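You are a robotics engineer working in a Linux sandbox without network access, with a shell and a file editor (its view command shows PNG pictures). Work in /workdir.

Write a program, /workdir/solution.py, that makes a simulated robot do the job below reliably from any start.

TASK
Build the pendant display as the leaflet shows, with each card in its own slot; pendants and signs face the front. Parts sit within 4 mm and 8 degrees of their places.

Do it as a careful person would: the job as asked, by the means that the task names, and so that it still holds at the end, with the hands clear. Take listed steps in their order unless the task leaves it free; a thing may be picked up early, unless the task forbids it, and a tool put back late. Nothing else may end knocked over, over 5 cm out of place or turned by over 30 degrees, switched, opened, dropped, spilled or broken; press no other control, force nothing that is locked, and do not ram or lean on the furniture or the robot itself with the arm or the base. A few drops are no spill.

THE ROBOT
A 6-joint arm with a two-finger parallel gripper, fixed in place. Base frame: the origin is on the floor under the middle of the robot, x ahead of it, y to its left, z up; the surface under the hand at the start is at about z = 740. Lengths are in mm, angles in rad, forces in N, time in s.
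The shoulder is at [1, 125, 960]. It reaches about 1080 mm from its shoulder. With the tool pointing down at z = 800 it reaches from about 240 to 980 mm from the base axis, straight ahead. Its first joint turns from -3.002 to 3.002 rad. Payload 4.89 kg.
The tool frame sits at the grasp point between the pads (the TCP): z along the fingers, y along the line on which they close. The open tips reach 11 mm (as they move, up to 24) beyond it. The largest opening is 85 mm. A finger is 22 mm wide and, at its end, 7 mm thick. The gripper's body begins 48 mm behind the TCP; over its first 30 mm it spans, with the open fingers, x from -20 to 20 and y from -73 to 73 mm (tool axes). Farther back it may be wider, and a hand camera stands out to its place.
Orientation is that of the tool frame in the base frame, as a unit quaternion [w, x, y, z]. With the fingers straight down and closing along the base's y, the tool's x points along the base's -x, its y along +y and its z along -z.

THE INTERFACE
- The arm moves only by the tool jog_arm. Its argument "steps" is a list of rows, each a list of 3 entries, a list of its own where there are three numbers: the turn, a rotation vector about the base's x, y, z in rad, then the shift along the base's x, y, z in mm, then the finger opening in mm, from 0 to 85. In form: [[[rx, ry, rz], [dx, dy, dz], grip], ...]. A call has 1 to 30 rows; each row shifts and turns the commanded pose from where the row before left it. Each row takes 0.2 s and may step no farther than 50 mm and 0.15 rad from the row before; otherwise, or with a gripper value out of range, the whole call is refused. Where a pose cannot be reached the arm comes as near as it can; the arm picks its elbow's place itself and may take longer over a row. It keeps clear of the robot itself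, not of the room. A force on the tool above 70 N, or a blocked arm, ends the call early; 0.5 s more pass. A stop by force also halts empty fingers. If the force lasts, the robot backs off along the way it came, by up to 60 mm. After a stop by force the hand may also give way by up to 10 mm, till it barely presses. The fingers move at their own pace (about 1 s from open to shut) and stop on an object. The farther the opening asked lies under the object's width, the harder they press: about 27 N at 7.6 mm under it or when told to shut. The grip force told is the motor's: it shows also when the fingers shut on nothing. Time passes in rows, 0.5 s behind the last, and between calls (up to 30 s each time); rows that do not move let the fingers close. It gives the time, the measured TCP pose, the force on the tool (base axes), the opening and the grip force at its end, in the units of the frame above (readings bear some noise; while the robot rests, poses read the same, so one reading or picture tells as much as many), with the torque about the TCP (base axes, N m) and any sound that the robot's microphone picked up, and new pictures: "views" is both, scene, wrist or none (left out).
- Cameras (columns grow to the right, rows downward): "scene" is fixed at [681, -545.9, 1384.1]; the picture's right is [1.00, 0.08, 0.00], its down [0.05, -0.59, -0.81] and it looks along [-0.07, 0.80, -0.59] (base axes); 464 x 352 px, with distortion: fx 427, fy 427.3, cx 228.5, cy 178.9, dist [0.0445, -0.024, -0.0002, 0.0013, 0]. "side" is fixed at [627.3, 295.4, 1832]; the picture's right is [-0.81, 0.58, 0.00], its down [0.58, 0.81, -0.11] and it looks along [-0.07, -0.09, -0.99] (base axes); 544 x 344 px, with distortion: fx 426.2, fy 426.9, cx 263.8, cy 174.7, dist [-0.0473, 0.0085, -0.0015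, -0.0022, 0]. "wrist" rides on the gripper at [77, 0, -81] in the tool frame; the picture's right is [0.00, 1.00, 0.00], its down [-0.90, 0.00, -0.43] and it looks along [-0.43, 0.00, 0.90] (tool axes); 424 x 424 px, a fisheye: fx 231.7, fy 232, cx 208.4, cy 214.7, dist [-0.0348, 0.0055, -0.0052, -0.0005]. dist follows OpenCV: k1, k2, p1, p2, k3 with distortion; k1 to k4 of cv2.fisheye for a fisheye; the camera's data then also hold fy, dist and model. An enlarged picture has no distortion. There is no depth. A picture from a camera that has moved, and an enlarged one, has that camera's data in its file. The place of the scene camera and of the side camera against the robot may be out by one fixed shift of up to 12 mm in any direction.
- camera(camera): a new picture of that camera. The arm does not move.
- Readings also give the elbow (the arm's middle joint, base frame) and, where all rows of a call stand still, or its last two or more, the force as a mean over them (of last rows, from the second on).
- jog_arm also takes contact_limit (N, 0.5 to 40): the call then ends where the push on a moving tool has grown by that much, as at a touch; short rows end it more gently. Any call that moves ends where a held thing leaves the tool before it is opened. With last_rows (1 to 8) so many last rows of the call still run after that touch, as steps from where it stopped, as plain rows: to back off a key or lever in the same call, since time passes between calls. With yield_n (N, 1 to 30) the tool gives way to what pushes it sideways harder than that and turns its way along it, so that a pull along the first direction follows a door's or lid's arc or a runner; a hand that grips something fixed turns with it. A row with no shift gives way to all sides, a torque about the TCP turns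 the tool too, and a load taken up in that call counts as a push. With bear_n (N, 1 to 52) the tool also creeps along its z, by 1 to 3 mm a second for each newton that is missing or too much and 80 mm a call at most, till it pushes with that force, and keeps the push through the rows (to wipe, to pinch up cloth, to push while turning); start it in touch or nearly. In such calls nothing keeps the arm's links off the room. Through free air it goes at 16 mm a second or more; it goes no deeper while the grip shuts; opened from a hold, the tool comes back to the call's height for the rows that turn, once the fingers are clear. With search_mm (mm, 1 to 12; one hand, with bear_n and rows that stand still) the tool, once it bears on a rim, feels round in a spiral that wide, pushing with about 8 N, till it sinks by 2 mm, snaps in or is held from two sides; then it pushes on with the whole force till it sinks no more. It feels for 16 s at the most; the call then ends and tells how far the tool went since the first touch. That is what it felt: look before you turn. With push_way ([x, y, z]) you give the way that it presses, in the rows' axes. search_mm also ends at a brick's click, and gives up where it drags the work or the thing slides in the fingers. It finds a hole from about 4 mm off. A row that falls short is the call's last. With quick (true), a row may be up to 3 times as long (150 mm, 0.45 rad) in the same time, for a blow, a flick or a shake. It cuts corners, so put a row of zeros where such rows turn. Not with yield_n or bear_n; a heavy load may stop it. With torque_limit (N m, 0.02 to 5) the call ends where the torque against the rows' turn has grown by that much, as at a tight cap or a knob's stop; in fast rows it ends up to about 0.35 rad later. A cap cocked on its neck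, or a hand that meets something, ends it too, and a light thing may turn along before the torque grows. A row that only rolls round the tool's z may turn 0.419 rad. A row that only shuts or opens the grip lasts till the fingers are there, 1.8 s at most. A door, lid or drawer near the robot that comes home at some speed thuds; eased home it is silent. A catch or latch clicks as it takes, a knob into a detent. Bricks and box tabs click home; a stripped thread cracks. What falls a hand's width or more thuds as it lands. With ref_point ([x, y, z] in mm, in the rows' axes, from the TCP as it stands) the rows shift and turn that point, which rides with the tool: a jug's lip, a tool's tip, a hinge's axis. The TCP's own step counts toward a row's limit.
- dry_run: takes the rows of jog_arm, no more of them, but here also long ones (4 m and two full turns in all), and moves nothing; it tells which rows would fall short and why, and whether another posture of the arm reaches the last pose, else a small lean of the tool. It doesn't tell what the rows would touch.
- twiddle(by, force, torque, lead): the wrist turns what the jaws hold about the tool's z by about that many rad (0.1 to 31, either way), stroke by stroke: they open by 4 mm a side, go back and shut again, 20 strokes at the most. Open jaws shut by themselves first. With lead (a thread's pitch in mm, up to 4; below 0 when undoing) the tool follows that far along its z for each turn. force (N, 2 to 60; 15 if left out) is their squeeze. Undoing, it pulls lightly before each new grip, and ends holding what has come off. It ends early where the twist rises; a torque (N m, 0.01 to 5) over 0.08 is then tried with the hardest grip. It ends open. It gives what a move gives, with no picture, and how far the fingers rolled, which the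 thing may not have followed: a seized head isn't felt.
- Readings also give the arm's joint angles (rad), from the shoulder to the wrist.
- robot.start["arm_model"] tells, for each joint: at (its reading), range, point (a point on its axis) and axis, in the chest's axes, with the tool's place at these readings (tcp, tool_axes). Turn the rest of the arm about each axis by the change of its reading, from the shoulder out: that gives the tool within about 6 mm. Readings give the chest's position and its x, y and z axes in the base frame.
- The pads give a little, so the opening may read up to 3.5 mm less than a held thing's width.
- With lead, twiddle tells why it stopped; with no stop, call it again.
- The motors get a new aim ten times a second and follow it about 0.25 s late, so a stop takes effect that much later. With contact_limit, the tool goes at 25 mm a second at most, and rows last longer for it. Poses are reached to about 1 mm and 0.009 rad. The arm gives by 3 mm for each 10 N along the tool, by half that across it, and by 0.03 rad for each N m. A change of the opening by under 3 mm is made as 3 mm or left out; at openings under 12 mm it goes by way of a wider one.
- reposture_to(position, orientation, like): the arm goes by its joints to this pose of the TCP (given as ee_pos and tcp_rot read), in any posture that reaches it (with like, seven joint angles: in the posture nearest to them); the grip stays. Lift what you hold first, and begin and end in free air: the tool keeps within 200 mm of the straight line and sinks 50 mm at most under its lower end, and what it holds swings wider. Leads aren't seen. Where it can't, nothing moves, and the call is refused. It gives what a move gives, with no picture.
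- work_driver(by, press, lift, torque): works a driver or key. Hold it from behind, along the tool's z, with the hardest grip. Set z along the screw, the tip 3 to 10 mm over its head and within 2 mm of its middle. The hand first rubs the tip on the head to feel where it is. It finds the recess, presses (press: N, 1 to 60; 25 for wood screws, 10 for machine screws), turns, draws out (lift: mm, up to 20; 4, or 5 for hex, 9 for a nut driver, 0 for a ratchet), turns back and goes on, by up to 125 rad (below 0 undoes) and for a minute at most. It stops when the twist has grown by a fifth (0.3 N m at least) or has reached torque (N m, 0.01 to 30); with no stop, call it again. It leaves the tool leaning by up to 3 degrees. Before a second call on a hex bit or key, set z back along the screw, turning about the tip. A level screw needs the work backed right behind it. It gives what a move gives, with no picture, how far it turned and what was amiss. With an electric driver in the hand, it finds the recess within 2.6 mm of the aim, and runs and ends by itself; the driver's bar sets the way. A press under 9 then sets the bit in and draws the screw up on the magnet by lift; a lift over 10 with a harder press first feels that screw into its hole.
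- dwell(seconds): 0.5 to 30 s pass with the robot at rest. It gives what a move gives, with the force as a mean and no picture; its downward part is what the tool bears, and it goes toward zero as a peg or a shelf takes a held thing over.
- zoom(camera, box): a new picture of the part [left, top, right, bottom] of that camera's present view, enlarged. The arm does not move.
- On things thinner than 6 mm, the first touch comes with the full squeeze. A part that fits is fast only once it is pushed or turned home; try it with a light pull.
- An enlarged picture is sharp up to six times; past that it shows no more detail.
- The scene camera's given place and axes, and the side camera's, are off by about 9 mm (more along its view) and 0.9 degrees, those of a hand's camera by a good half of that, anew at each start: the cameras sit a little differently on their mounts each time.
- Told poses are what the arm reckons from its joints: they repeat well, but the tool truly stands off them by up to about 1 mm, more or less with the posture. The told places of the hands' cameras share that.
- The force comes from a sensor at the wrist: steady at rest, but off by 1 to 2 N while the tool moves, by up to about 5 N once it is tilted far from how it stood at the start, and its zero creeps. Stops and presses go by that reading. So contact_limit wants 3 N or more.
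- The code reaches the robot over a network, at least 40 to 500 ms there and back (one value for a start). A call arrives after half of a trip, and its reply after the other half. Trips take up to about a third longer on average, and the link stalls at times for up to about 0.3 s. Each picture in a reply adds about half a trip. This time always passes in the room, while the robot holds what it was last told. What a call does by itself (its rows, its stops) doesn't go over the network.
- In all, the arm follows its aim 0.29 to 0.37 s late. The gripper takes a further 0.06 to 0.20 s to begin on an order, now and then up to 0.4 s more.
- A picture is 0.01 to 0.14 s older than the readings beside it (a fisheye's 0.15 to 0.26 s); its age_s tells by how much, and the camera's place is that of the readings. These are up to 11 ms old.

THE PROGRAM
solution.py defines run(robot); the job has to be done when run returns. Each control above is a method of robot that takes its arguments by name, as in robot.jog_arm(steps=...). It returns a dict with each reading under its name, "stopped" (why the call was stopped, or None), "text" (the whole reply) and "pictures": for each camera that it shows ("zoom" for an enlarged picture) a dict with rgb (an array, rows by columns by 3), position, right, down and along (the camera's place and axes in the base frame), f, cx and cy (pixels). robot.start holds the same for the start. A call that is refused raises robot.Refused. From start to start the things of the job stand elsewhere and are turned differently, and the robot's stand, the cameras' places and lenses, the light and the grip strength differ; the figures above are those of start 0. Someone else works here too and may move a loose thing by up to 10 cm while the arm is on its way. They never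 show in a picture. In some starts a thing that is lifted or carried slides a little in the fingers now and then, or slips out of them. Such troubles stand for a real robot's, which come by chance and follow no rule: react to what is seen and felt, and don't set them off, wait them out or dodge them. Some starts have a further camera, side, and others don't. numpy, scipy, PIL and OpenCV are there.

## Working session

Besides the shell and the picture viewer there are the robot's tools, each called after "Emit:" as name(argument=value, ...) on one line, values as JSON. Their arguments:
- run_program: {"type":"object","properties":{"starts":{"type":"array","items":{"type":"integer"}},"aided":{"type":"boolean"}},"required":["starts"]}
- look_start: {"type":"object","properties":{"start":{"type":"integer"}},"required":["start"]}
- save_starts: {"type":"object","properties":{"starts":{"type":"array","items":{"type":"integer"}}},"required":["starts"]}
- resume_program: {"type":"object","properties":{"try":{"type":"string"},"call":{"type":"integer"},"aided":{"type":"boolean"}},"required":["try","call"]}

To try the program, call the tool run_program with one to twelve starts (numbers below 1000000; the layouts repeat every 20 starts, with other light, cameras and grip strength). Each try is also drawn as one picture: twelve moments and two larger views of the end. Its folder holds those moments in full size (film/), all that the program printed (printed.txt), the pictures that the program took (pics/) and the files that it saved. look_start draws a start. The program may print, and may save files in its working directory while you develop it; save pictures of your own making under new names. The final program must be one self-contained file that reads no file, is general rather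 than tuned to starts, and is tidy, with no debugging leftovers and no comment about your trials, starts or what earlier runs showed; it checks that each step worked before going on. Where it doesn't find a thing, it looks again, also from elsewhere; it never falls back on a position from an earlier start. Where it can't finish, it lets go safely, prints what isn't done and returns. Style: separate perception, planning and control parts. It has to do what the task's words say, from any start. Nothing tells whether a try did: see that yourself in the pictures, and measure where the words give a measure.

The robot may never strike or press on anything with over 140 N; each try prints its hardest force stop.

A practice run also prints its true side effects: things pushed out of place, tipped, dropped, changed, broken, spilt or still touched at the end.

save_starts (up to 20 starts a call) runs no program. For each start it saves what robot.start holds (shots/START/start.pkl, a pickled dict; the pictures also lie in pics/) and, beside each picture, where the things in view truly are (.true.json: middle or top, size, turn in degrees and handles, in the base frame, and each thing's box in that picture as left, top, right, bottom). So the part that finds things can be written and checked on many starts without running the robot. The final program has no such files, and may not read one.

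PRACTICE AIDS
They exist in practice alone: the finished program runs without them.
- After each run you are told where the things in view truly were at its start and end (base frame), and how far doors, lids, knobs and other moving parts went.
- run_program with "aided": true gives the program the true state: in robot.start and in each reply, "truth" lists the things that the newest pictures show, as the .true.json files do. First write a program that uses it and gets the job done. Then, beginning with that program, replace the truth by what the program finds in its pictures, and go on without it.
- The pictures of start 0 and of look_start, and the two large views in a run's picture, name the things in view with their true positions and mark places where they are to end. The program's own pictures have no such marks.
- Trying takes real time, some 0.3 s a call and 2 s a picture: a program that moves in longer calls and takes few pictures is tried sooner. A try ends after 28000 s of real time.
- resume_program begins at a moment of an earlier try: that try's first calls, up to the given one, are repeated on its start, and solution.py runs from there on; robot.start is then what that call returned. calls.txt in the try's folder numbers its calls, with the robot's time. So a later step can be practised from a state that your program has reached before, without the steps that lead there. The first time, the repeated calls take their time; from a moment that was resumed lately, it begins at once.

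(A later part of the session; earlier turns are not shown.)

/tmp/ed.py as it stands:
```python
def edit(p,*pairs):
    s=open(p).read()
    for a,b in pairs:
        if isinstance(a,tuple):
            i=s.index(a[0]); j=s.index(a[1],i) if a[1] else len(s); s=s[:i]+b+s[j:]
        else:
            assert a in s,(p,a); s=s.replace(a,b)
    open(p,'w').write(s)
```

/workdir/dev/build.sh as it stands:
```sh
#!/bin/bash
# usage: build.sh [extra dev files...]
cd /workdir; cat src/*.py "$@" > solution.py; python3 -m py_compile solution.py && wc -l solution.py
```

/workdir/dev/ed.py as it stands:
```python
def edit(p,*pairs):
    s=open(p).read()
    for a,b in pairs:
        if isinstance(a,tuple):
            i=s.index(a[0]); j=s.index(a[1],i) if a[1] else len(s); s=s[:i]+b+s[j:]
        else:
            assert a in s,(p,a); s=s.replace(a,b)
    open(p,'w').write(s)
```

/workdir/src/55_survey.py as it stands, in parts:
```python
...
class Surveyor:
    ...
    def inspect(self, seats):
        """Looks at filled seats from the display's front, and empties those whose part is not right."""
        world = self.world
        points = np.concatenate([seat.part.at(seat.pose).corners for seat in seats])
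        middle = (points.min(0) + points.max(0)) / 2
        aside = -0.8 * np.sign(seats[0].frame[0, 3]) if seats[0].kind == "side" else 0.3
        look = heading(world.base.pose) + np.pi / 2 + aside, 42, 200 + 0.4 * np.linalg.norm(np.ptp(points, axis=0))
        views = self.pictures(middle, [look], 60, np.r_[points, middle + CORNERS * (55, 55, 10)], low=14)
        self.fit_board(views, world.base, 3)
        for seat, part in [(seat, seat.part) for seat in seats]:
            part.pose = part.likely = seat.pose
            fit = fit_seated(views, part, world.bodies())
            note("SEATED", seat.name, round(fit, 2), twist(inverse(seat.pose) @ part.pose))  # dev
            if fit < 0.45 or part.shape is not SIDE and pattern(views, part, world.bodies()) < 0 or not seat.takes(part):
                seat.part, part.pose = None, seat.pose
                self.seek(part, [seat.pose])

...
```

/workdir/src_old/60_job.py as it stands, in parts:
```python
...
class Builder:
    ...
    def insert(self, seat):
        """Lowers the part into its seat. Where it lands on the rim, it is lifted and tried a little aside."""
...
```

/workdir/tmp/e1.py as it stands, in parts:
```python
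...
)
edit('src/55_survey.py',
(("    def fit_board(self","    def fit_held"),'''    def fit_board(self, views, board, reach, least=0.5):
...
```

```bash
cd /workdir && cat src/30_vision.py src/35_finding.py
```

```text
# ======================================================================
# Perception: pictures, and fitting the models' edges to them
# ======================================================================

class View:
    """One picture with its camera. mount is how the camera truly sits against its told place."""

    def __init__(self, picture, mount=None, opening=None):
        self.rgb = np.asarray(picture["rgb"], np.float32)
        axes = np.array([picture["right"], picture["down"], picture["along"]], float).T
        self.told = pose(picture["position"], turn_of(axes))
        self.mount = np.eye(4) if mount is None else mount
        self.focal = np.array([picture["f"], picture.get("fy", picture["f"])], float)
        self.centre = np.array([picture["cx"], picture["cy"]]) - 0.5
        self.dist = np.array(picture.get("dist", np.zeros(5)), float)
        self.fisheye = picture.get("model") == "fisheye"
        self.size = np.array(self.rgb.shape[1::-1])
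        self.smooth = cv2.GaussianBlur(self.rgb, (0, 0), 0.7)
        self.floor = 0.25 * np.percentile(self.rgb.mean(2), 80) + 4
        self.free = self.field_of_view(opening)

    @property
    def camera(self):
        return self.told @ self.mount

    @property
    def tool(self):
        return self.told @ inverse(CAMERA_IN_TOOL)

    def lens(self, points):
        """Pixels of points given in the camera's frame."""
        flat, depth, k = points[..., :2], points[..., 2:], self.dist
        if self.fisheye:
            radius = np.linalg.norm(flat, axis=-1, keepdims=True) + 1e-9
            angle = np.minimum(np.arctan2(radius, depth), 1.4)
            square = angle ** 2
            flat = flat / radius * angle * (1 + square * (k[0] + square * (k[1] + square * (k[2] + square * k[3]))))
        else:
            flat = flat / np.maximum(depth, 1.0)
            if k.any():
                square = np.minimum((flat ** 2).sum(-1, keepdims=True), 1.0)
                flat = flat * (1 + square * (k[0] + square * k[1]))
        return self.centre + self.focal * flat

    def project(self, points):
        return self.lens(apply(inverse(self.camera), points))

    def field_of_view(self, opening, margin=1.0):
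        """The pixels that show the room, not the lens's rim or the gripper with a margin in mm round it."""
        free = np.zeros(self.rgb.shape[:2], np.uint8)
        free[2:-2, 2:-2] = 1
        if self.fisheye:
            rows, columns = np.indices(free.shape)
            free[np.hypot(columns - self.centre[0], rows - self.centre[1]) > 0.98 * self.focal[0]] = 0
        if opening is not None:
            boxes = np.concatenate([finger_boxes(opening), [box(22, 46, (-100, -46))]])
            grown = 1 + margin / np.linalg.norm(boxes[:, :3, :3], axis=1)
            boxes[:, :3, :3] *= grown[:, None]
            self.paint(free, inverse(CAMERA_IN_TOOL @ self.mount) @ boxes, 0)
        return free.astype(bool)

    def paint(self, image, boxes, value):
        """Fills the outlines of boxes that are given in the camera's frame."""
        for corners in corners_of(boxes):
            points = np.concatenate([(corners[:, None] * part + corners[None] * (1 - part)).reshape(-1, 3)
                                     for part in (0.25, 0.5)])
            pixels = np.clip(self.lens(points), -9999, 9999).round().astype(np.int32)
            cv2.fillConvexPoly(image, cv2.convexHull(pixels), value)

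    def shows(self, pixels):
        whole = np.clip(np.rint(pixels), 0, self.size - 1).astype(int)
        return self.free[whole[..., 1], whole[..., 0]]

    def hidden(self, points, bodies):
        """Which points lie behind one of the bodies."""
        return rays_hit(self.camera[:3, 3], points, boxes_of(bodies))

    def edges(self):
        return edge_field(self.smooth, self.floor) * self.free[..., None]

    def table_colour(self):
        """The colour of the table, which is the least red of the large surfaces."""
        colours = self.smooth[self.free & (self.smooth[..., 1] > 0.5 * self.floor)] + 2
        redness = colours[:, 0] / colours[:, 1]
        low, high = np.percentile(redness, (5, 30))
        return np.median(colours[(redness >= low) & (redness <= high)], 0)

    def borrow_table_colour(self, whole):
        """An enlarged picture may show no table; it learns its colour from the whole picture of the same view."""
        pixels = np.argwhere(self.free)[None, ::37, ::-1]
        rays = np.dstack([(pixels - self.centre) / self.focal, np.ones(pixels.shape[:2])])
        own, other = self.sample(pixels)[0], whole.sample(whole.project(apply(self.camera, 300 * rays)))[0]
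        self.table_colour = whole.table_colour * np.median((own + 2) / (other + 2), 0)

    def sample(self, pixels, image=None):
        pixels = pixels.astype(np.float32)
        image = self.smooth if image is None else image
        return cv2.remap(image, pixels[..., 0], pixels[..., 1], cv2.INTER_LINEAR, borderMode=cv2.BORDER_REPLICATE)


class Trace:
    """The edge points of one body that one picture should show."""

    def __init__(self, view, body, scene):
        self.view, self.body, shape = view, body, body.shape
        sight = unit(shape.points - apply(inverse(body.pose), view.camera[:3, 3]))
        across = np.cross(shape.tangents, sight)
        points = shape.points + unit(across) * shape.radii[:, None]
        keep = view.shows(view.project(apply(body.pose, points))) & (np.linalg.norm(across, axis=1) > 0.2)
        raised = points + shape.depths[:, None] * UP
        keep[keep] = ~view.hidden(apply(body.pose, raised[keep]), [body] + [b for b in scene if b is not body])
        self.points, self.tangents = points[keep], shape.tangents[keep]

    def linearise(self):
        """Pixels, edge normals, and how the edges move along these with the body's and the camera's pose."""
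        view = self.view
        relative = inverse(view.camera) @ self.body.pose
        seen = apply(relative, self.points)
        self.pixels = view.lens(seen)
        slopes = np.stack([(view.lens(seen + 0.1 * e) - self.pixels) / 0.1 for e in np.eye(3)], -1)
        along = unit(np.einsum("nij,nj->ni", slopes, self.tangents @ relative[:3, :3].T))
        self.normals = along[:, ::-1] * [-1, 1]
        pull = np.einsum("ni,nij->nj", self.normals, slopes)
        self.scale = np.linalg.norm(pull, axis=1)
        own = pull @ relative[:3, :3]
        self.by_body = np.hstack([own, np.cross(self.points, own)])
        self.by_camera = -np.hstack([pull, np.cross(seen, pull)])

    def profiles(self, reach):
        """Edge contrast at each whole pixel within reach along the normals."""
        steps = np.arange(-reach - 1, reach + 2)[None, :, None]
        line = self.pixels[:, None] + steps * self.normals[:, None]
        along = self.normals[:, None, ::-1] * [1, -1]
        colours = np.mean([self.view.sample(line + t * along) for t in (-2.4, -1.2, 0, 1.2, 2.4)], 0)
        slope = np.linalg.norm(colours[:, 2:] - colours[:, :-2], axis=2)
        return slope * self.view.shows(line[:, 1:-1]), colours[:, 1:-1].mean(2) + self.view.floor

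    def match(self, blur):
        """For each point the offset of the likeliest edge in the picture, and how distinct that is."""
        spread = np.maximum(blur * self.scale, 1.2)[:, None]
        reach = int(min(2.5 * spread.max(), 40)) + 1
        slope, level = self.profiles(reach)
        left, mid, right = slope[:, :-2], slope[:, 1:-1], slope[:, 2:]
        offsets = np.arange(1 - reach, reach) + 0.5 * (left - right) / np.minimum(left + right - 2 * mid, -1e-6)
        strength = distinct(mid / level[:, 1:-1]) * (mid >= left) * (mid > right)
        best = np.arange(len(mid)), (strength * np.exp(-0.5 * np.minimum((offsets / spread) ** 2, 60))).argmax(1)
        self.offsets, self.spread = np.clip(offsets[best], -reach, reach), spread[:, 0]
        self.strength = strength[best]


def distinct(contrast):
    return contrast ** 2 / (contrast ** 2 + 0.1 ** 2)


def edge_field(colours, floor):
    """At each pixel the doubled direction across the edge there, as long as that edge is distinct."""
    across, down = (cv2.Sobel(colours, cv2.CV_32F, *way, scale=0.25) for way in ((1, 0), (0, 1)))
    xx, yy, xy = (across ** 2).sum(2), (down ** 2).sum(2), (across * down).sum(2)
    return np.dstack([xx - yy, 2 * xy]) / (xx + yy + (0.1 * (colours.mean(2) + floor)) ** 2)[..., None]


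def doubled(normals):
    x, y = normals[..., 0], normals[..., 1]
    return np.stack([x * x - y * y, 2 * x * y], -1)


def search(views, body, scene, spans, cell):
    """Tries a grid of moves up to spans (six numbers, own axes) about the body's middle and takes the best."""
    size = np.abs(body.shape.corners - body.shape.middle).max(0)
    strides = cell / np.r_[1, 1, 1, np.hypot(np.roll(size, 1), np.roll(size, 2))]
    moves = np.array(list(itertools.product(*(np.arange(-n, n + 1) for n in np.rint(spans / strides))))) * strides
    turns = Rotation.from_rotvec(moves[:, 3:]).as_matrix()
    scores = -0.5 * ((moves / np.maximum(spans, 1e-9)) ** 2).sum(1)
    for view in views:
        trace = Trace(view, body, scene)
        if not len(trace.points):
            continue
        trace.linearise()
        field = cv2.GaussianBlur(view.edges, (0, 0), max(0.4 * cell * np.median(trace.scale), 0.5))
        some = slice(0, None, 1 + len(moves) * len(trace.points) // 8000000)
        for batch in (slice(first, first + 2000) for first in range(0, len(moves), 2000)):
            points = (trace.points[some] - body.shape.middle) @ turns[batch].transpose(0, 2, 1) + moves[batch, None, :3]
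            pixels = view.project(apply(body.pose, points + body.shape.middle))
            scores[batch] += some.step * np.einsum("kni,ni->k", view.sample(pixels, field), doubled(trace.normals[some]))
    body.pose = body.turned(pose(*np.split(moves[scores.argmax()], 2)))


def support(views, body, scene):
    """The share of a body's edge points that the pictures bear out, of those that they should show."""
    found = []
    for view in views:
        trace = Trace(view, body, scene)
        if len(trace.points):
            trace.linearise()
            trace.match(0.3)
            found.extend(trace.strength * (np.abs(trace.offsets) < trace.spread))
    return sum(found) / (len(found) + 5)


def refine(views, freedom, scene=(), blurs=(1.5, 1.0, 0.7, 0.5, 0.35, 0.3), mount_freedom=None):
    """Moves bodies onto the pictures' edges, and gives how far each has been moved.

    freedom maps each body to how far it is likely to be off (six numbers, its own axes).
    With mount_freedom the camera's seat is fitted as well, and each arm pose may be off a little.
    """
    bodies = list(freedom)
    scene = bodies + [b for b in scene if b not in freedom]
    priors = [freedom[b] for b in bodies]
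    stands = [] if mount_freedom is None else list(views)
    if stands:
        priors += [mount_freedom] + [(0.2, 0.2, 0.2, 5e-4, 5e-4, 5e-4)] * len(stands)
    weights = 1 / np.maximum(np.concatenate(priors), 1e-7) ** 2
    moved = np.zeros(len(weights))
    for blur in blurs:
        traces = [t for t in (Trace(v, b, scene) for v in views for b in bodies) if len(t.points)]
        for _ in range(2):
            normal, right = np.diag(weights), -weights * moved
            for trace in traces:
                trace.linearise()
                trace.match(blur)
                trust = trace.strength * np.maximum(1 - (trace.offsets / (2.2 * trace.spread)) ** 2, 0) ** 2
                trust = trust / (1.0 + (0.2 * trace.scale) ** 2)
                rows = np.zeros((len(trust), len(priors), 6))
                rows[:, bodies.index(trace.body)] = trace.by_body
                if stands:
                    rows[:, len(bodies)] = rows[:, len(bodies) + 1 + stands.index(trace.view)] = trace.by_camera
                rows = rows.reshape(len(trust), -1)
                normal += rows.T @ (rows * trust[:, None])
                right += rows.T @ (trust * trace.offsets)
            step = np.linalg.solve(normal, right)
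            moved += step
            step = step.reshape(-1, 6)
            for body, change in zip(bodies, step):
                body.pose = body.pose @ pose(change[:3], change[3:])
            for view in stands:
                change = step[len(bodies)] + step[len(bodies) + 1 + stands.index(view)]
                view.mount = view.mount @ pose(change[:3], change[3:])
    return moved.reshape(-1, 6)


# ======================================================================
# Perception: finding things on the table, and telling the cards apart
# ======================================================================

# Colours against the table's: log of red over green, log of blue over green, log of brightness.
MATERIALS = {"table": (0.03, 0.0, 0.05), "dark": (0.77, -0.8, -0.35), "pale": (0.51, -0.32, 0.25),
             "cream": (0.41, -0.18, 0.62), "red": (1.25, -0.45, -0.8), "paper": (0.29, 0.15, 0.85),
             "yellow": (0.5, -1.5, 0.4)}


def tints(colours, reference):
    red, green, blue = np.moveaxis(np.log((colours + 2) / reference), -1, 0)
    return np.stack([red - green, blue - green, green], -1)


def materials(colours, reference):
    """How likely each of the materials is for these colours."""
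    misses = (tints(colours, reference)[..., None, :] - np.float32(list(MATERIALS.values()))) / (0.13, 0.35, 0.33)
    likely = np.exp(-0.5 * (misses ** 2).sum(-1))
    return likely / (likely.sum(-1, keepdims=True) + 0.003)


def border(x, y, z):
    """Points round a level rectangle."""
    return np.r_[spots(np.linspace(-0.9, 0.9, 7) * x, (-y, y), z), spots((-x, x), np.linspace(-0.9, 0.9, 7) * y, z)]


def outline(x, y, z, ends=7):
    """The clues that a level rectangle gives: edges along x, and edges along y."""
    return [("along", spots(np.linspace(-0.9, 0.9, 9) * x, (-y, y), z)),
            ("across", spots((-x, x), np.linspace(-0.8, 0.8, ends) * y, z))]


def board_clues(shape, material):
    x, y, z = shape.high
    return outline(x, y, z) + [(material, border(x - 8, y - 8, z)), ("table", border(x + 22, y + 22, z))]


def rail_clues(half, height):
    return outline(140, half, height, 2)[:1] + outline(120, half, height, 2)[1:] + [
        ("cream", spots(np.linspace(-112, 112, 9), (4.5 - half, half - 4.5), height)),
        ("dark", spots((-135, -125), (4 - half, half - 4), height)),
        ("dark", spots((125, 135), (4 - half, half - 4), height))]


def sheet_spots(xs, heights):
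    return apply(LEAFLET_LEAN, face_spots(xs, heights, 0))


BOARD_CLUES = {"base": board_clues(BASE, "dark"), "tray": board_clues(TRAY, "pale cream"),
               "rack": board_clues(RACK, "pale cream")}
LEAFLET_CLUES = [("along", sheet_spots(np.linspace(-200, 200, 15), 0)),
                 ("paper", sheet_spots(np.linspace(-200, 200, 9), 10)),
                 ("paper", sheet_spots((-203, 203), (10, 50, 100))),
                 ("table", spots(np.linspace(-200, 200, 9), -12, 0))]


class TopView:
    """Pictures laid flat on level planes, where things are looked for by their clues: edges and materials."""

    CELL, MARGIN = 3.0, 80

    def __init__(self, views, centre, reach):
        self.views, self.count = views, 2 * round(reach / self.CELL)
        ticks = (np.arange(self.count + 2 * self.MARGIN) - self.count // 2 - self.MARGIN) * self.CELL
        self.grid = np.stack(np.meshgrid(ticks, ticks), -1) + centre[:2]
        self.places = self.grid[self.MARGIN:-self.MARGIN, self.MARGIN:-self.MARGIN]
        self.layers = {}

    def layer(self, height):
        """Edges and materials at that height, taken mostly from the pictures that look down most steeply."""
        height = round(height)
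        if height not in self.layers:
            points = np.dstack([self.grid, np.full(self.grid.shape[:2], height)])
            total, weights = 0, 1e-3
            for view in self.views:
                pixels = view.project(points)
                colours = view.sample(pixels)
                weight = (view.shows(pixels) * unit(view.camera[:3, 3] - points)[..., 2] ** 8)[..., None]
                clues = np.dstack([edge_field(colours, view.floor), materials(colours, view.table_colour)])
                total, weights = total + weight * clues, weights + weight
            maps = cv2.GaussianBlur(np.float32(total / weights), (0, 0), 0.7)
            self.layers[height] = dict(zip(["straight", "slanting", *MATERIALS], cv2.split(maps)))
        return self.layers[height]

    def evidence(self, clue, height, direction):
        layer = self.layer(height)
        if clue in ("along", "across"):
            angle = 2 * direction + (np.pi if clue == "along" else 0)
            return cv2.addWeighted(layer["straight"], np.cos(angle), layer["slanting"], np.sin(angle), 0)
        return sum(layer[name] for name in clue.split())

    def find(self, clues, floor, directions, wanted=1):
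        """The likeliest poses, with their scores, for a thing that stands at the height floor."""
        best, turned = np.zeros((2, self.count, self.count), np.float32)
        for direction in directions:
            score = np.ones_like(best)
            for clue, points in clues:
                total = np.zeros_like(best)
                cells = np.rint(apply(spin(z=direction), points)[:, :2] / self.CELL).astype(int) + self.MARGIN
                for height in np.unique(points[:, 2]):
                    image = self.evidence(clue, floor + height, direction)
                    for column, row in cells[points[:, 2] == height]:
                        total += image[row:row + self.count, column:column + self.count]
                score *= np.maximum(total / len(points), 0) + 0.05
            turned[score > best] = direction
            best = np.maximum(best, score)
        found = []
        for _ in range(wanted):
            at = np.unravel_index(best.argmax(), best.shape)
            found.append((best[at] ** (1 / len(clues)), level((*self.places[at], floor), turned[at])))
            best[np.linalg.norm(self.places - self.places[at], axis=2) < 20] = 0
        return found


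HALF_TURN = np.arange(0, 180, 2) * DEG
FULL_TURN = np.arange(0, 360, 3) * DEG


def resting(body, shove, sink, lean, turn):
    """Six numbers in the body's own axes: this much along the table and up, this much tilt and turn."""
    upness = np.abs(body.pose[2, :3]) > 0.7
    return np.r_[np.where(upness, sink, shove), np.where(upness, turn, lean)]


# How far a part may have moved in a regular grip, in the tool's axes.
SLACK = {CARD: (0.05, 0.3, 0.05, 0.002, 0.001, 0.003), NAMEPLATE: (0.3, 0.3, 0.1, 0.002, 0.002, 0.003),
         SIDE: (0.5, 0.3, 0.3, 0.002, 0.003, 0.003), RAIL: (2, 0.4, 1, 0.004, 0.02, 0.004),
         HEADER: (2, 0.4, 1, 0.004, 0.02, 0.004)}


def freedom_of(body):
    """How far a thing at rest may be off, once it is roughly found; flat things may lean in their slots."""
    freedom = resting(body, 2.0, 0.3, 0.002, 0.02)
    if body.shape in PLATES and body.pose[2, 2] > 0.9:
        freedom[3] = 0.05
    return freedom


def locate(views, body, scene, reach=0.0):
    """Fits a thing at rest that is within reach of where it is thought to be, and gives its support."""
    if reach:
        turn = min(0.12, 1.2 * reach / body.shape.high[0])
        search(views, body, scene, resting(body, reach, 0, 0, turn), max(1.0, reach / 7))
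    refine(views, {body: freedom_of(body)}, scene)
    return support(views, body, scene)


def fit_seated(views, part, scene):
    """Fits a part that should be in its seat, but may sit high or, if it is a plate, lean. Gives its support."""
    def fit(height, spans, freedom):
        frame, foot = part.pose @ shift(z=height), shift(z=SOCKET / 2)
        group = joined([part.at(frame)], frame @ foot)
        search(views, group, others, np.array(spans), 0.8)
        refine(views, {group: freedom}, others)
        return support(views, group, others), group.pose @ inverse(foot)

    others = [body for body in scene if body is not part]
    if part.shape in PLATES:
        fits = [fit(height, (2, 0, spread, 0.12, 0, 0), (0.6, 0.3, 0.3, 0.06, 0.004, 0.004))
                for height, spread in ((0, 0), (11, 4))]
    else:
        fits = [fit(height, (0, 0, spread, 0, tilt, 0), (0.5, 0.3, 1.0, 0.005, 0.008, 0.004))
                for height, spread, tilt in ((0, 0, 0), (7, 5, 0.06))]
    note("rival", round(fits[1][0], 2))  # dev
    found, part.pose = fits[int(fits[1][0] > fits[0][0] + 0.1)]
    return found


def pattern(views, part, scene):
    """How clearly a part's pendant or marks show where they should: below zero if they don't, zero if hidden."""
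    normal, others = part.pose[:3, 2] if part.shape is RAIL else -part.pose[:3, 1], [b for b in scene if b is not part]
    views, total = [view for view in views if unit(view.camera[:3, 3] - part.middle) @ normal > 0.25], 0.0
    if part.shape is CARD:
        for shape in (PENDANTS[part.name.split()[1]], BAIL):
            face = Body(part.name, shape, part.pose)
            refine(views, {face: (0.3, 0.4, 0.3, 0.002, 0.002, 0.002)}, others, blurs=(0.8, 0.5))
            count = sum(len(Trace(view, face, others).points) for view in views)
            total += (support(views, face, others) - 0.4) * min(count / 20, 1)
        return total
    points = apply(part.pose, part.shape.marks)
    for view in views:
        pixels = view.project(points)
        seen = view.shows(pixels) & ~view.hidden(points + 2 * normal, others)
        if seen.mean() > 0.3:
            steps = np.diff(np.log(view.sample(pixels[None, seen])[0] + view.floor), axis=0)
            total += seen.mean() * (np.minimum(np.abs(steps).max(1), 0.5).mean() - 0.07)
    return total


def orient(views, part, scene, likely):
    """Of the ways round that look alike in outline, takes the one that the pattern shows, else the likely one.

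    Tells whether the pictures allow for that one.
    """
    def score(frame):
        guess = part.at(frame)
        refine(views, {guess: (0.5, 1.5, 1.5, 0.03, 0.005, 0.005)}, others, blurs=(1.5, 1.0, 0.5))
        agreement = 0.02 * frame[:3, 0] @ likely[:3, 0] + 0.01 * frame[:3, 2] @ likely[:3, 2]
        note("orient", round(pattern(views, guess, others), 3), round(agreement, 3), frame[2, :3].round(1))  # dev
        return pattern(views, guess, others) + agreement

    if part.shape is SIDE:
        return True
    others = [body for body in scene if body is not part]
    best, part.pose = max(((score(frame), frame) for frame in map(part.turned, FLIPS)), key=lambda pair: pair[0])
    return best > -0.2


def calibrate(views, base):
    """Finds how the camera sits on the hand, from pictures of the base from several sides. Gives that mount."""
    corners, seen = BASE.corners[1::2], []
    for view in views:
        fits = []
        for turn in (0, np.pi):
            guess = base.at(base.pose @ spin(z=turn))
            search([view], guess, (), np.array([28, 28, 16, 0, 0, 0.05]), 4.0)
            search([view], guess, (), np.array([4, 4, 8, 0.025, 0.015, 0.015]), 2.0)
            refine([view], {guess: (5, 5, 5, 0.02, 0.02, 0.02)}, blurs=(2.5, 2, 1.5, 1, 0.7, 0.5))
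            fits.append((support([view], guess, ()), guess.pose))
        seen.append(fits)
    side = np.argmax([sum(fits[i][0] for fits in seen) for i in (0, 1)])
    seen = [fits[side][1] for fits in seen]

    def misses(x):
        mount, points = pose(x[:3], x[3:6]), apply(level(x[6:9], x[9]), corners)
        errors = [v.lens(apply(inverse(v.told @ mount), points)) - v.project(apply(frame, corners))
                  for v, frame in zip(views, seen)]
        return np.r_[np.ravel(errors), x[:3] / 8, x[3:6] / 0.015]

    x = least_squares(misses, np.r_[np.zeros(6), seen[0][:3, 3], heading(seen[0])], loss="soft_l1").x
    base.pose = level(x[6:9], x[9])
    return adjust_mount(views, pose(x[:3], x[3:6]), base, ())


def adjust_mount(views, mount, base, scene):
    """Improves a roughly known mount on the edges of the base, and gives it."""
    for view in views:
        view.mount = mount
    moved = refine(views, {base: (2, 2, 2, 1e-4, 1e-4, 0.01)}, scene, (2.5, 2, 1.5, 1, 0.7, 0.5, 0.35, 0.3),
                   mount_freedom=(3, 3, 3, 0.008, 0.008, 0.008))
    mount = mount @ pose(moved[1, :3], moved[1, 3:])
    for view in views:
        view.mount = mount
    return mount


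def find_rails(views, top, scene, table, wanted):
    """The rails that stand or lie on the table or on one of the boards."""
    fits = []
    for floor in (table, table + BOARD):
        for half, height, roll in ((12, 18, np.eye(4)), (9, 24, shift(0, 9, 12) @ spin(x=np.pi / 2))):
            for _, frame in top.find(rail_clues(half, height), floor, HALF_TURN, wanted + 2):
                rail = Body("rail", RAIL, frame @ roll)
                below = rays_hit(rail.middle, rail.middle - [[0, 0, 20]], boxes_of(scene), skin=-4)[0]
                if (below or floor == table) and clearance(rail.boxes, boxes_of(scene)) > -8:
                    fits.append((locate(views, rail, scene, 6), rail))
    rails = []
    for fit, rail in sorted(fits, key=lambda pair: -pair[0]):
        note("rail?", round(fit, 2), rail.middle.round(), rail.pose[2, 2].round(1))  # dev
        if fit > 0.5 and len(rails) < wanted and clearance(rail.boxes, boxes_of(scene + rails)) > -3:
            rails.append(rail)
    return rails


CARD_TINTS = {"black": (0.42, 0.05, -2.1), "teal": (-1.5, 0.1, -0.3), "white": (0.35, -0.04, 0.45)}
BLUE, ORANGE, BRASS = (-0.3, 0.8, -0.8), (0.9, -1.8, -0.4), (0.67, -2.4, -0.1)


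def colour_at(view, body, points):
    return np.median(view.sample(view.project(apply(body.pose, points))[None])[0], 0)


def card_misfits(view, card, reference):
    """How badly a card's face fits each name, by the card's colour and by its pendant's middle and flanks."""
    def misfit(seen, wanted):
        return np.linalg.norm((seen - wanted) * (1, 0.5, 0.6))

    ground, middle, flanks = (tints(colour_at(view, card, points), reference) for points in (
        face_spots((-16, -13, 13, 16), (48, 53), -1), face_spots((-1, 1), (29, 31, 33), -3), face_spots((-7, 7), 31, -3)))
    pendants = {"ring": (ground, flanks), "round": (BLUE, BLUE), "diamond": (ORANGE, ORANGE), "bar": (BRASS, ground)}
    return {f"{colour} {pendant} card": misfit(ground, tint) + misfit(middle, centre) + 0.5 * misfit(flanks, sides)
            for colour, tint in CARD_TINTS.items() for pendant, (centre, sides) in pendants.items()}


def name_cards(views, cards, table_colour):
    """Gives each card its name, using every name once. Tells how many were not each card's first choice."""
    costs = 0
    for view in views:
        table = [card_misfits(view, card, table_colour * view.table_colour[1] / table_colour[1]) for card in cards]
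        costs = costs + np.array([list(row.values()) for row in table])
    choices = linear_sum_assignment(costs)[1]
    for card, choice in zip(cards, choices):
        card.name = list(table[0])[choice]
    note("names", (choices != costs.argmin(1)).sum(), np.diff(np.sort(costs, 1)[:, :2]).min())  # dev
    return int((choices != costs.argmin(1)).sum())
```

```bash
cd /workdir && cat src/40_planning.py src/45_grasps.py
```

```text
# ======================================================================
# Planning: what the arm can reach, and how it gets there untouched
# ======================================================================

class Chain:
    """The arm's kinematics, from the model that the robot gives of itself."""

    def __init__(self, start):
        model = start["arm_model"]
        chest = pose(start["chest position"], turn_of(np.array(start["chest axes"]).T))
        self.live = [i for i, axis in enumerate(model["axis"]) if np.any(axis)]
        self.zero, self.range = np.array(model["at"])[self.live], np.array(model["range"])[self.live]
        self.points = apply(chest, np.array(model["point"])[self.live])
        self.axes = unit(np.array(model["axis"])[self.live] @ chest[:3, :3].T)
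        self.tool = chest @ pose(model["tcp"], turn_of(np.array(model["tool_axes"]).T))

    def forward(self, joints):
        """The tool's pose, and each joint's point and axis."""
        frame, points, axes = np.eye(4), [], []
        for point, axis, angle in zip(self.points, self.axes, joints - self.zero):
            points.append(apply(frame, point))
            axes.append(frame[:3, :3] @ axis)
            link = pose(turn=axis * angle)
            link[:3, 3] = point - link[:3, :3] @ point
            frame = frame @ link
        return frame @ self.tool, np.array(points), np.array(axes)

    def solve(self, target, joints):
        """The joint angles for a pose that lie next to the given ones, limits aside; None if there are none."""
        for _ in range(30):
            tool, points, axes = self.forward(joints)
            error = step_between(tool, target) * [1, 1, 1, 300, 300, 300]
            if np.abs(error).max() < 1:
                return joints
            slopes = np.hstack([np.cross(axes, tool[:3, 3] - points), axes * 300]).T
            change = np.linalg.solve(slopes.T @ slopes + 25 * np.eye(len(joints)), slopes.T @ error)
            joints = joints + change / max(1, np.abs(change).max() / 0.4)
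        return None

    def allows(self, joints, spare):
        """Whether these angles keep off the joints' ends, a stretched elbow and a flat wrist."""
        return (joints is not None and (joints > self.range[:, 0] + spare).all()
                and (joints < self.range[:, 1] - spare).all() and joints[2] > 0.3 and np.sin(joints[4]) > 0.3)

    def posture(self, target, spare=0.1):
        """The angles with which the arm reaches a pose in its usual posture, or None."""
        seed = self.zero.copy()
        seed[0] += wrap(np.arctan2(target[1, 3], target[0, 3]) - np.arctan2(self.tool[1, 3], self.tool[0, 3]))
        seed[-1] += turn_of(inverse(self.forward(seed)[0]) @ target)[2]
        joints = self.solve(target, seed)
        if joints is not None:
            joints[-1] = wrap(joints[-1])
        return joints if self.allows(joints, spare) else None

    def wrist_boxes(self, joints):
        return np.array([shift(*point) @ box(58, 58, 62) for point in self.forward(joints)[1][3:5]])


def tool_pose(position, direction, pitch=0.0):
    """The tool pointing down with its camera looking that way; pitch raises the camera's gaze."""
    return level(position, direction) @ spin(y=-pitch) @ POINTING_DOWN


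def gaze(target, direction, slant, distance, low=0.0):
    """The tool's pose from which the camera sees a point, slanted from the vertical and low in its picture."""
    tool = tool_pose((0, 0, 0), direction, slant + low - 25.4 * DEG)
    sight = (level((0, 0, 0), direction) @ spin(y=-slant))[:3, 2]
    return shift(*(target + sight * distance - (tool @ CAMERA_IN_TOOL)[:3, 3])) @ tool


def facing(tool):
    """The direction that the camera looks in, seen from above."""
    return np.arctan2(-tool[0, 1], tool[1, 1])


def line(start, end, stride=40.0):
    """Evenly spaced poses on the straight way between two poses, without the first."""
    step = step_between(start, end)
    count = int(np.ceil(max(np.linalg.norm(step[:3]) / stride, np.linalg.norm(step[3:]) / 0.12, 0.1)))
    return [stepped(start, step * (i + 1) / count) for i in range(count)]


def swing(start, end, turn):
    """Poses from start to end on which the tool turns about the vertical by turn; it starts and ends slowly."""
    rest = step_between(spin(z=turn) @ start, end)[3:]
    way = end[:3, 3] - start[:3, 3]
    count = int(np.ceil(1.5 * max(np.linalg.norm(way) / 45, (abs(turn) + np.linalg.norm(rest)) / 0.14, 0.1)))
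    poses = []
    for part in (np.arange(count) + 1) / count:
        part = part * part * (3 - 2 * part)
        frame = spin(z=turn * (part - 1)) @ spin(*rest * part) @ spin(z=turn) @ start
        frame[:3, 3] = start[:3, 3] + way * part
        poses.append(frame)
    return poses


def sweep_clearance(poses, moving, obstacles):
    """The least gap between boxes that ride with the tool through these poses and the obstacles."""
    return clearance((np.array(poses)[:, None] @ moving).reshape(-1, 4, 4), obstacles)


def ascent(chain, joints, frame, moving, obstacles):
    """Poses that lead up from this one. Near the end of the arm's reach, they lead towards the shoulder as well."""
    poses, inward = [frame], unit((chain.points[0] - frame[:3, 3]) * (1, 1, 0))
    while len(poses) < 60 and poses[-1][2, 3] < TABLE_HEIGHT + 520:
        raised, drawn = shift(z=15) @ poses[-1], shift(*15 * inward) @ poses[-1]
        angles = chain.solve(raised, joints)
        bend = 0 if angles is None else angles[2]
        if bend < 0.5 + 0.02 * len(poses) and clearance(drawn @ moving, obstacles) > 18:
            poses.append(drawn)
        elif bend > 0.3:
            poses.append(raised)
            joints = angles
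        else:
            break
    return poses


def first_fault(chain, joints, poses, obstacles):
    """What keeps the arm from going through these poses: its "reach", a "joint", an "obstacle", or None."""
    for frame in poses:
        joints = chain.solve(frame, joints)
        if not chain.allows(joints, 0.02):
            return "reach" if joints is None or joints[2] <= 0.3 else "joint"
        if clearance(chain.wrist_boxes(joints), obstacles) < 5:
            return "obstacle"
    return None


def detours(chain, frame, ceiling):
    """Poses like this one above the ceiling, where the arm is far from stretched and free to turn the tool."""
    shoulder = chain.points[0] * (1, 1, 0)
    outward = unit(frame[:3, 3] * (1, 1, 0) - shoulder)
    return [pose(shoulder + radius * outward + (ceiling + height) * UP, turn_of(frame))
            for radius in (550, 450, 650) for height in (100, 50, 200)]


def plan_route(chain, joints, start, end, moving, obstacles, floor):
    """Up and across, as low as leaves room above the obstacles and the floor, to a pose over the end; or None."""
    there = chain.posture(end, 0.02)
    if there is None:
        return None
    ascents = ascent(chain, joints, start, moving, obstacles), ascent(chain, there, end, moving, obstacles)
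    levels = [[frame[2, 3] for frame in poses] for poses in ascents]
    obstacles = np.concatenate([obstacles, [box(3000, 3000, (0, floor))]])
    near, wanted = wrap(facing(end) - facing(start)), 18
    if np.linalg.norm(step_between(start, end) * [1, 1, 0, 150, 150, 150]) < 25:
        wanted = np.clip(sweep_clearance([start, end], moving, obstacles) - 3, 2, 18)
    for turn in (near, near - np.copysign(2 * np.pi, near)):
        for height in np.arange(min(start[2, 3], end[2, 3]), min(map(max, levels)) + 1, 15):
            up, down = (poses[:np.searchsorted(z, height - 1) + 1] for poses, z in zip(ascents, levels))
            across = swing(up[-1], down[-1], turn)
            dense = [frame for a, b in zip(up[-1:] + across, across) for frame in line(a, b, 15)]
            if sweep_clearance(dense, moving, obstacles) < wanted:
                continue
            over = sum(np.allclose(frame[:2, 3], end[:2, 3]) for frame in down) - 1
            route = up[:0:-2][::-1] + across + down[over:-1:2][::-1]
            fault = first_fault(chain, joints, route + line(route[-1], end), obstacles[:-1])
            if not fault:
                return route
            if fault == "joint":
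                break
    return None


# ======================================================================
# Planning: how to grip a part, and by which moves it gets to its seat
# ======================================================================

SPARE = 12.0        # how much wider than a part the fingers open
HOVER = 45.0        # how far from a part the fingertips stop for a look

Move = collections.namedtuple("Move", "cost part start grip place")
Drag = collections.namedtuple("Drag", "cost part tool way")


class Grip:
    """One way to hold a part, as the tool's pose in the part's frame.

    The fingers come through the origin of face, along its z, close along its y and reach bite deep.
    """

    def __init__(self, shape, cost, face, width, bite, way, pitch):
        depth = bite - 11 * abs(np.sin(pitch))
        self.tool = face @ tool_pose((0, 0, -depth), way, pitch) @ shift(z=-fingertip(width))
        self.width, self.cost, self.standoff = width, cost, bite + HOVER
        self.by_edges = bite < 4
        self.regular = face[2, 2] > 0.9 and abs(pitch) < 25 * DEG
        self.gap = clearance(self.tool @ hand_boxes(width + SPARE), shape.boxes)


def holds_of(shape):
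    """Where the fingers can close on a part: cost, face, width and bite."""
    def face(quarter, x):
        frame = shift(*shape.middle) @ spin(x=quarter * np.pi / 2) @ shift(x, 0, shape.half[2 - quarter % 2])
        return frame, 2 * shape.half[1 + quarter % 2]

    def upright_strip(x, z, width):
        return [(shift(x, 0, z) @ spin(z=turn) @ spin(y=np.pi / 2) @ shift(z=shape.half[1]), width)
                for turn in (np.pi / 2, -np.pi / 2)]

    if shape is SIDE:
        return ([(0, *face(0, 20), 86), (4, *face(0, 54), 40), (4, *face(2, 20), 25)]
                + [(0, *strip, 11) for place in ((54, 105, 16), (54, 90, 16), (36, 62, 52)) for strip in upright_strip(*place)])
    if shape is RAIL:
        return [(abs(x) / 40 + (13 - bite) / 2, *face(quarter, x), bite) for quarter in range(4)
                for x in (0, -30, 30, -60, 60, -90, 90, -122, 122) for bite in (13, 9, 5)]
    edge = 2 * shape.half[1] - 0.8
    if shape is CARD:
        flanks = [(2 + (z < 50), shift(22 * x, 0, z) @ spin(y=x * np.pi / 2), 2, 12) for x in (-1, 1) for z in (51, 11)]
        return ([(0, *face(0, 0), 12), (3, *face(2, 0), 12)] + flanks
                + [(abs(z - 34) / 20, *strip, edge) for z in (48, 34, 14) for strip in upright_strip(0, z, 44)]
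                + [(2, frame @ spin(z=np.pi / 2), 62, edge) for frame, _ in upright_strip(0, 31, 44)])
    places, bites = ((0, -25, 25, -60, 60, -100, 100), (16,)) if shape is HEADER else ((0, -15, 15, -30, 30), (12, 8))
    return [(abs(x) / 20 + (quarter % 2 == 0) * (bites[0] - bite) / 4, *face(quarter, x), bite)
            for quarter in range(4) for x in places for bite in ((edge,) if quarter % 2 else bites)]


@functools.cache
def grips_of(shape):
    pitches = (0, 10, 20, 30) if shape is RAIL else (0, 10, 20, 30, 45, 60)
    grips = [Grip(shape, cost + (2 if shape is SIDE and way else 0), face, width, bite, way, pitch * DEG)
             for cost, face, width, bite in holds_of(shape) for way in (0, np.pi)
             for pitch in sorted({sign * pitch for pitch in pitches for sign in (1, -1)})]
    return [grip for grip in grips if grip.gap > 0.5]


def plumb(part):
    """The pose that a part takes when the fingers close on it: a plate that leans in a slot is set straight."""
    if part.shape not in PLATES or part.pose[2, 2] < np.cos(10 * DEG) or abs(part.pose[2, 0]) > 0.02:
        return part.pose
    return level(apply(part.pose, (0, 0, SOCKET / 2)), heading(part.pose)) @ shift(z=-SOCKET / 2)


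def tipped(places, shape, axis, angle, cost=0.0):
    """The ways to let a part go on one of its edges along that axis, raised by angle, so that it tips into a place."""
    ways = []
    for place, side in itertools.product(places, (-1, 1)):
        along, corners = side * place.frame[:3, axis], apply(place.frame, shape.corners)
        hinge = shift(*corners[np.argmax(corners @ (np.cross(UP, along) - UP))])
        short = inverse(place.frame) @ hinge @ spin(*-angle * along) @ inverse(hinge) @ place.frame
        ways.append(Place(place.board, place.frame, short=short, cost=place.cost + cost))
    return ways


def staging_places(world, part, shunned):
    """Where, off the shunned boxes, a part can be set down on its way to its seat: from upright to lying flat."""
    shape, tray = part.shape, world.tray
    others = np.array([*boxes_of(world.bodies([part, *world.boards])), *shunned])
    sideways = 50 if shape is RAIL else 80
    lanes = [(tray, x, y) for x in (0, -sideways, sideways) for y in (-80, -25, 0, 26, 52, 78, 104)]
    lanes += [(world.base, x, 0) for x in (0, -50, 50) if shape is SIDE]
    long_slot = [(tray, x, LONG_SLOT_Y) for x in (0, -45, 45, -85, 85)]

    def places(sites, turns, depth=0.0):
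        found = []
        for (board, x, y), turn, eighth in itertools.product(sites, turns, range(0, 8, 4 if depth else 1)):
            frame = level((x, y, BOARD - depth), eighth * np.pi / 4) @ stood(shape, turn)
            gap = clearance(board.pose @ frame @ shape.boxes, others)
            beyond = np.abs(apply(frame, shape.corners)[:, :2]).max(0) - board.shape.half[:2] + 4
            if gap > 6 and beyond[1] < 0 and beyond[0] < 45 * (shape is RAIL):
                inset = (board.shape.half[:2] - np.abs((x, y))).min()
                cost = 60 / gap + 2 * (beyond[0] > 0) + (0 if depth else (70 / inset) ** 2)
                found.append(Place(board, frame, depth, cost=cost))
        return found

    upright, on_faces = [np.eye(4)], [spin(x=np.pi / 2), spin(x=-np.pi / 2)]
    lying = places(lanes, on_faces)
    if shape is SIDE:
        return [places(lanes, upright), lying]
    if shape is RAIL:
        standing = places(lanes, upright)
        return [standing + tipped(standing, shape, 0, 38 * DEG), lying + tipped(lying, shape, 0, 26 * DEG),
                places(lanes, [spin(x=np.pi)])]
    lying += [way for axis in (0, 2)[:1 + (shape is CARD)] for way in tipped(lying, shape, axis, 50 * DEG, 10)]
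    if shape is CARD:
        return [places([(world.rack, *slot) for slot in RACK_SLOTS], upright, SOCKET), lying]
    on_ends = [spin(y=np.pi / 2), spin(y=-np.pi / 2)]
    return [places(long_slot, upright, SOCKET), places(long_slot, on_ends, SOCKET), lying]


class MovePlanner:
    """Plans the moves of one part. Its layers of places begin with the seat; each next one is a move farther off.

    Without a seat, any place will do. grudges holds extra costs for grips and places that have failed.
    """

    def __init__(self, chain, world, part, seat, grudges, shunned):
        self.chain, self.world, self.part, self.seat = chain, world, part, seat
        self.grudges, self.shunned = grudges, shunned
        self.grips, self.obstacles = grips_of(part.shape), world.obstacles([part])
        self.ceiling = world.ceiling([part]) + 20
        self.rooms, self.onward = {}, {}

    def staging(self):
        return staging_places(self.world, self.part, self.shunned)

    def layer(self, number):
        if number == 0:
            return [self.seat] if self.seat else []
        return self.staging[number - 1] if number <= len(self.staging) else []

    def room(self, frame, grip):
        """The hand's least gap while it comes and goes at a part in that pose; below zero if it can't."""
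        key = frame.tobytes(), grip
        if key not in self.rooms:
            tool = shift(z=2.5 * grip.by_edges) @ frame @ grip.tool
            back = tool @ shift(z=-grip.standoff)
            rise = max(self.ceiling - self.part.at(frame).corners[:, 2].min(), HOVER)
            opened, shut = hand_boxes(grip.width + SPARE), hand_boxes(grip.width)
            gap = min(sweep_clearance([tool] + line(tool, back, 15) + line(back, shift(z=rise) @ back, 25), opened,
                                      self.obstacles),
                      sweep_clearance([tool] + line(tool, shift(z=rise) @ tool, 12), shut, self.obstacles))
            for reach in (tool, tool @ shift(z=-HOVER), shift(z=min(rise, 100)) @ tool):
                joints = self.chain.posture(reach) if gap > 0 else None
                gap = -1 if joints is None else min(gap, clearance(self.chain.wrist_boxes(joints), self.obstacles))
            self.rooms[key] = gap
        return self.rooms[key]

    def strains(self, frame, steepest):
        """For each grip, the cost of how far the tool leans, and how low the camera is, at a part in that pose."""
        tools = frame @ np.array([grip.tool for grip in self.grips])
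        leans = np.arccos(np.clip(-tools[:, 2, 2], -1, 1))
        lowness = np.maximum(self.world.table + 60 - (tools @ CAMERA_IN_TOOL)[:, 2, 3], 0)
        return np.where(leans < steepest, leans / (12 * DEG) + (leans / (20 * DEG)) ** 2 + lowness / 5, np.inf)

    def leads_on(self, place, number):
        if place not in self.onward:
            self.onward[place] = (number == 0 or not self.seat
                                  or any(self.move(place.pose, nearer, hasty=True) for nearer in range(number)))
        return self.onward[place]

    def move(self, start, number, hasty=False):
        """The cheapest move, or if hasty any, from a pose to a place of that layer from which the way goes on."""
        places = self.layer(number)
        if not places:
            return None
        goals = [place.handover for place in places]
        costs = np.array([self.strains(goal, place.steepest) + place.cost + self.grudges[place.frame.tobytes()]
                          + 0.1 * np.linalg.norm(step_between(start, goal)[3:]) for place, goal in zip(places, goals)])
        costs += self.strains(start, Place.steepest) + [grip.cost + self.grudges[grip] for grip in self.grips]
        best = None
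        for row, column in zip(*np.unravel_index(np.argsort(costs, None, kind="stable"), costs.shape)):
            cost, place, grip = costs[row, column], places[row], self.grips[column]
            if cost >= (best.cost if best else np.inf) or best and hasty:
                break
            gap = min(grip.gap + 2, self.room(start, grip))
            if gap >= 0.5 and self.onward.get(place, True):
                gap = min(gap, self.room(goals[row], grip))
                cost += 2 * max(3 - gap, 0)
                if gap >= 0.5 and (not best or cost < best.cost) and self.leads_on(place, number):
                    best = Move(cost, self.part, start, grip, place)
        return best


def plan_move(chain, world, parts, seat, grudges, shunned=()):
    """The first move on the shortest way by which one of these parts gets to a seat, or None."""
    starts = []
    for part in parts:
        planner = MovePlanner(chain, world, part, seat, grudges, shunned)
        starts.append((planner, plumb(part)))
        if part.shape is RAIL:
            starts.append((planner, part.turned(spin(z=np.pi))))
    for number in range(4):
        moves = [move for move in (planner.move(start, number) for planner, start in starts) if move]
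        if moves:
            return min(moves, key=lambda move: move.cost)
    return None


def plan_clearing(chain, world, part, grudges):
    """A move that takes away the nearest of the things that keep the hand from a part; or None."""
    carrying = [carrier.part for seat in world.seats if seat.part for carrier in seat.carriers]
    shaft = np.concatenate([shift(z=height) @ part.boxes for height in (0, 30, 60, 90)])
    gaps = {other: clearance(other.boxes, shaft) for other in world.bodies([part, *carrying]) if other in world.parts}
    moves = (plan_move(chain, world, [other], None, grudges, [shift(*part.middle) @ box(70, 70, 70)])
             for other in sorted(gaps, key=gaps.get) if gaps[other] < 40)
    return next(filter(None, moves), None)


def plan_drag(chain, world, part, grudges):
    """How shut fingertips, pressed on a part that can't be gripped, best draw it into the open; or None."""
    obstacles, hand, half = world.obstacles([part]), hand_boxes(0), part.shape.half
    top = np.abs(part.pose[2, :3]).argmax()
    normal = part.pose[:3, top] * np.sign(part.pose[2, top])
    along = max({0, 1, 2} - {top}, key=lambda axis: half[axis])
    points = [part.middle + normal * half[top] + part.pose[:3, along] * half[along] * share for share in (0, -0.4, 0.4, -0.8, 0.8)]
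    points = [point for point in points if rays_hit(point, point - 2 * normal[None], part.boxes)[0]]
    snug = min(clearance(shift(z=3) @ part.boxes, obstacles), 0) - 1
    drags = []
    for eighth, length in itertools.product(range(8), (30, 55, 80)):
        way = spin(z=bearing(part.pose[:3, along]) + eighth * np.pi / 4)[:3, 0] * length
        if sweep_clearance([shift(*way * share + 3 * UP) for share in (0.25, 0.5, 0.75, 1)], part.boxes, obstacles) < snug:
            continue
        space = sweep_clearance([shift(*way + height * UP) for height in (25, 50, 75)], part.boxes, obstacles[1:])
        for (rank, point), quarter, pitch in itertools.product(enumerate(points), range(4), np.arange(-30, 31, 15) * DEG):
            tips = point + 11 * abs(np.sin(pitch)) * UP
            tool = tool_pose(tips, bearing(way) + quarter * np.pi / 2, pitch) @ shift(z=-fingertip(0))
            cost = length / 20 - space / 2 + rank + abs(pitch) / (10 * DEG) + grudges["drag", eighth]
            drags.append((Drag(cost, part, tool, way), eighth))
    for drag, eighth in sorted(drags, key=lambda pair: pair[0].cost):
        end = shift(*drag.way) @ drag.tool
        poses = line(shift(z=150) @ drag.tool, drag.tool, 15) + line(drag.tool, end, 10) + line(end, shift(z=150) @ end, 15)
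        if sweep_clearance(poses, hand, obstacles) > 0.5 and all(chain.posture(p) is not None for p in (poses[0], end)):
            grudges.update({("drag", eighth): 5, "drags": 1})
            return drag
    return None
```

```bash
cd /workdir && cat dev/sm2.py dev/inject.py dev/cards.py; grep -n "down\|SEATED\|miss" runs/016_start5/notes.txt | head -20
```

```text
import sys,re
for d in sys.argv[1:]:
    print('==',d); line=''
    for l in open(d+'/notes.txt'):
        m=re.match(r'\[(\d+)\|(\d+)\] (\S+) ?(.*)',l)
        if not m:
            if l.strip(): line+=l[:200]
            continue
        k,r=m[3],m[4]; f=[float(x) for x in re.findall(r'-?\d+\.\d*',r)]
        if k=='DROP': line+='\n%s|%s DROP %s %s'%(m[1],m[2],r.split(' [')[0],[round(x) for x in f[:3]])
        elif k=='hunt': line+=' H%.2f%s'%(f[0],str([round(x) for x in f[1:4]]).replace(' ',''))
        elif k=='examine': line+=' E%.2f'%max(f[:-6])
        elif k=='MOVE' and (line.count('\n') or 'Place' in r) and ('Place' in r or f[0]>3): line+=' M(%s%s %.0f w%.0f)'%('P' if 'Place' in r else 'S','t'*(f[-1]>.3),f[0],float(r.split()[-2]))
        elif k=='SEATED': line+=' ok' if f[0]>=0.45 else ' BAD%.2f'%f[0]
        elif k=='TROUBLE' and r!='x': line+='\n  %s|%s T:%s'%(m[1],m[2],r[:50])
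        elif k in('FAILED','CRASH','DRAG','drag','dragged'): line+='\n  %s|%s %s %s'%(m[1],m[2],k,re.sub(' +',' ',r)[:110])
        elif k=='down' and not r.startswith('(0, 0)'): line+=' p'
    print(line)


# ---------------------------------------------------------------- dev: injected slips
CHANCE = {"side": 0.5, "rail": 0.4, "header": 1.0, "nameplate": 1.0, "card": 0.15}
LATE = 0.2
_fly = Pilot.fly
_rng = []
_seen = set()


def fly(self, route):
    if not _rng:
        _rng.append(np.random.default_rng(int(self.wide.rgb.sum())))
    rng, part = _rng[0], self.held
    if part and id(part) not in _seen:
        _seen.add(id(part))
        if rng.random() < CHANCE.get(part.name.split()[-1], 0):
            n = max(int(rng.uniform(0.6, 1.0) * len(route)), 1) if rng.random() < LATE else min(int(rng.integers(4, 16)), len(route))
            rows, last, wide = [], self.aim, min(self.held_width + 25.0, 85)
            for i, f in enumerate(route[:n]):
                st = step_between(last, f); last = f
                rows.append([st[3:].tolist(), st[:3].tolist(), 0.0 if i < n - 2 else wide])
            rows += [[[0, 0, 0], [0, 0, 0], wide]] * 2
            for i in range(0, len(rows), 30):
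                self.reading = self.robot.jog_arm(steps=rows[i:i + 30])
            self.aim = self.tool
            self.reading = self.robot.jog_arm(steps=[[[0, 0, 0], [0, 0, 0], wide]] * 2)
            note("DROP", part.name, list(twist(self.tool @ inverse(self.grasp)).round(3)), n, len(route))
            raise Slip("x")
    _fly(self, route)


Pilot.fly = fly

CHANCE.update(side=0, rail=0, card=1.0, header=1, nameplate=1)
25:[38|15] miss 0.92 [-0.93   0.524 71.356  0.    -0.002  0.004]
28:[40|16] miss 1.02 [ 0.755  0.516 -0.637  0.    -0.001  0.01 ]
31:[42|17] miss 0.72 [-0.65  -0.572  0.344 -0.002 -0.002 -0.   ]
33:[44|17] down (0, 0) True [-0.799  0.285  3.586  0.    -0.     0.004] 3.6 [-0.3 -0.2  0.4]
35:[45|17] down (0, 0) True [-0.864  0.446  2.827  0.     0.002  0.006] 2.8 [ 0.7  0.1 -0.5]
38:[50|18] SEATED left side 0.78 [-2.55   0.762  4.473  0.009  0.047  0.003]
50:[84|33] miss 1.57 [ 1.543 -0.253 11.952  0.004 -0.     0.005]
53:[86|34] miss 1.05 [ 0.136  0.761  0.133  0.004 -0.001  0.005]
56:[88|35] miss 0.65 [-0.056 -0.538 -0.186 -0.005 -0.001 -0.002]
58:[90|35] down (0, 0) True [-0.338  0.092  0.514 -0.005 -0.001  0.   ] 0.5 [0.3 0.7 0.3]
61:[95|36] SEATED left side 0.78 [-0.303  0.136  0.018 -0.001  0.007  0.001]
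68:[107|40] miss 0.91 [-0.865  0.215 72.385  0.004 -0.006 -0.005]
71:[110|42] miss 1.81 [ 1.758  0.108 -0.467  0.003 -0.005 -0.004]
74:[113|44] miss 0.62 [ 0.578  0.     0.233  0.003 -0.005  0.003]
76:[115|44] down (0, 0) True [ 0.134 -0.158 -0.306  0.003 -0.007  0.003] -0.3 [ 0.3 -0.5  0.1]
79:[119|45] SEATED right side 0.76 [ 0.029 -0.02  -0.278  0.005  0.006  0.002]
86:[131|50] miss 0.44 [ -0.383  -0.093 116.718  -0.001   0.     -0.002]
89:[135|52] miss 0.47 [ 0.422 -0.14  -0.033 -0.    -0.009 -0.002]
91:[137|52] down (0, 0) True [ 0.137 -0.087 -0.332  0.002 -0.006  0.001] -0.3 [ 0.2 -0.3  0.7]
94:[142|53] SEATED bottom rail 0.89 [ 0.087  0.128 -0.022  0.002  0.002 -0.001]
```

```bash
cd /workdir && python3 - <<'E'
import sys; sys.path.insert(0,'dev')
from ed import edit
edit('src/55_survey.py',("seat.part, part.pose = None, seat.pose\n","seat.part, part.pose = None, seat.pose if fit < 0.45 else part.pose\n"))
E
dev/build.sh dev/hooks.py
```

```text
2375 solution.py
```

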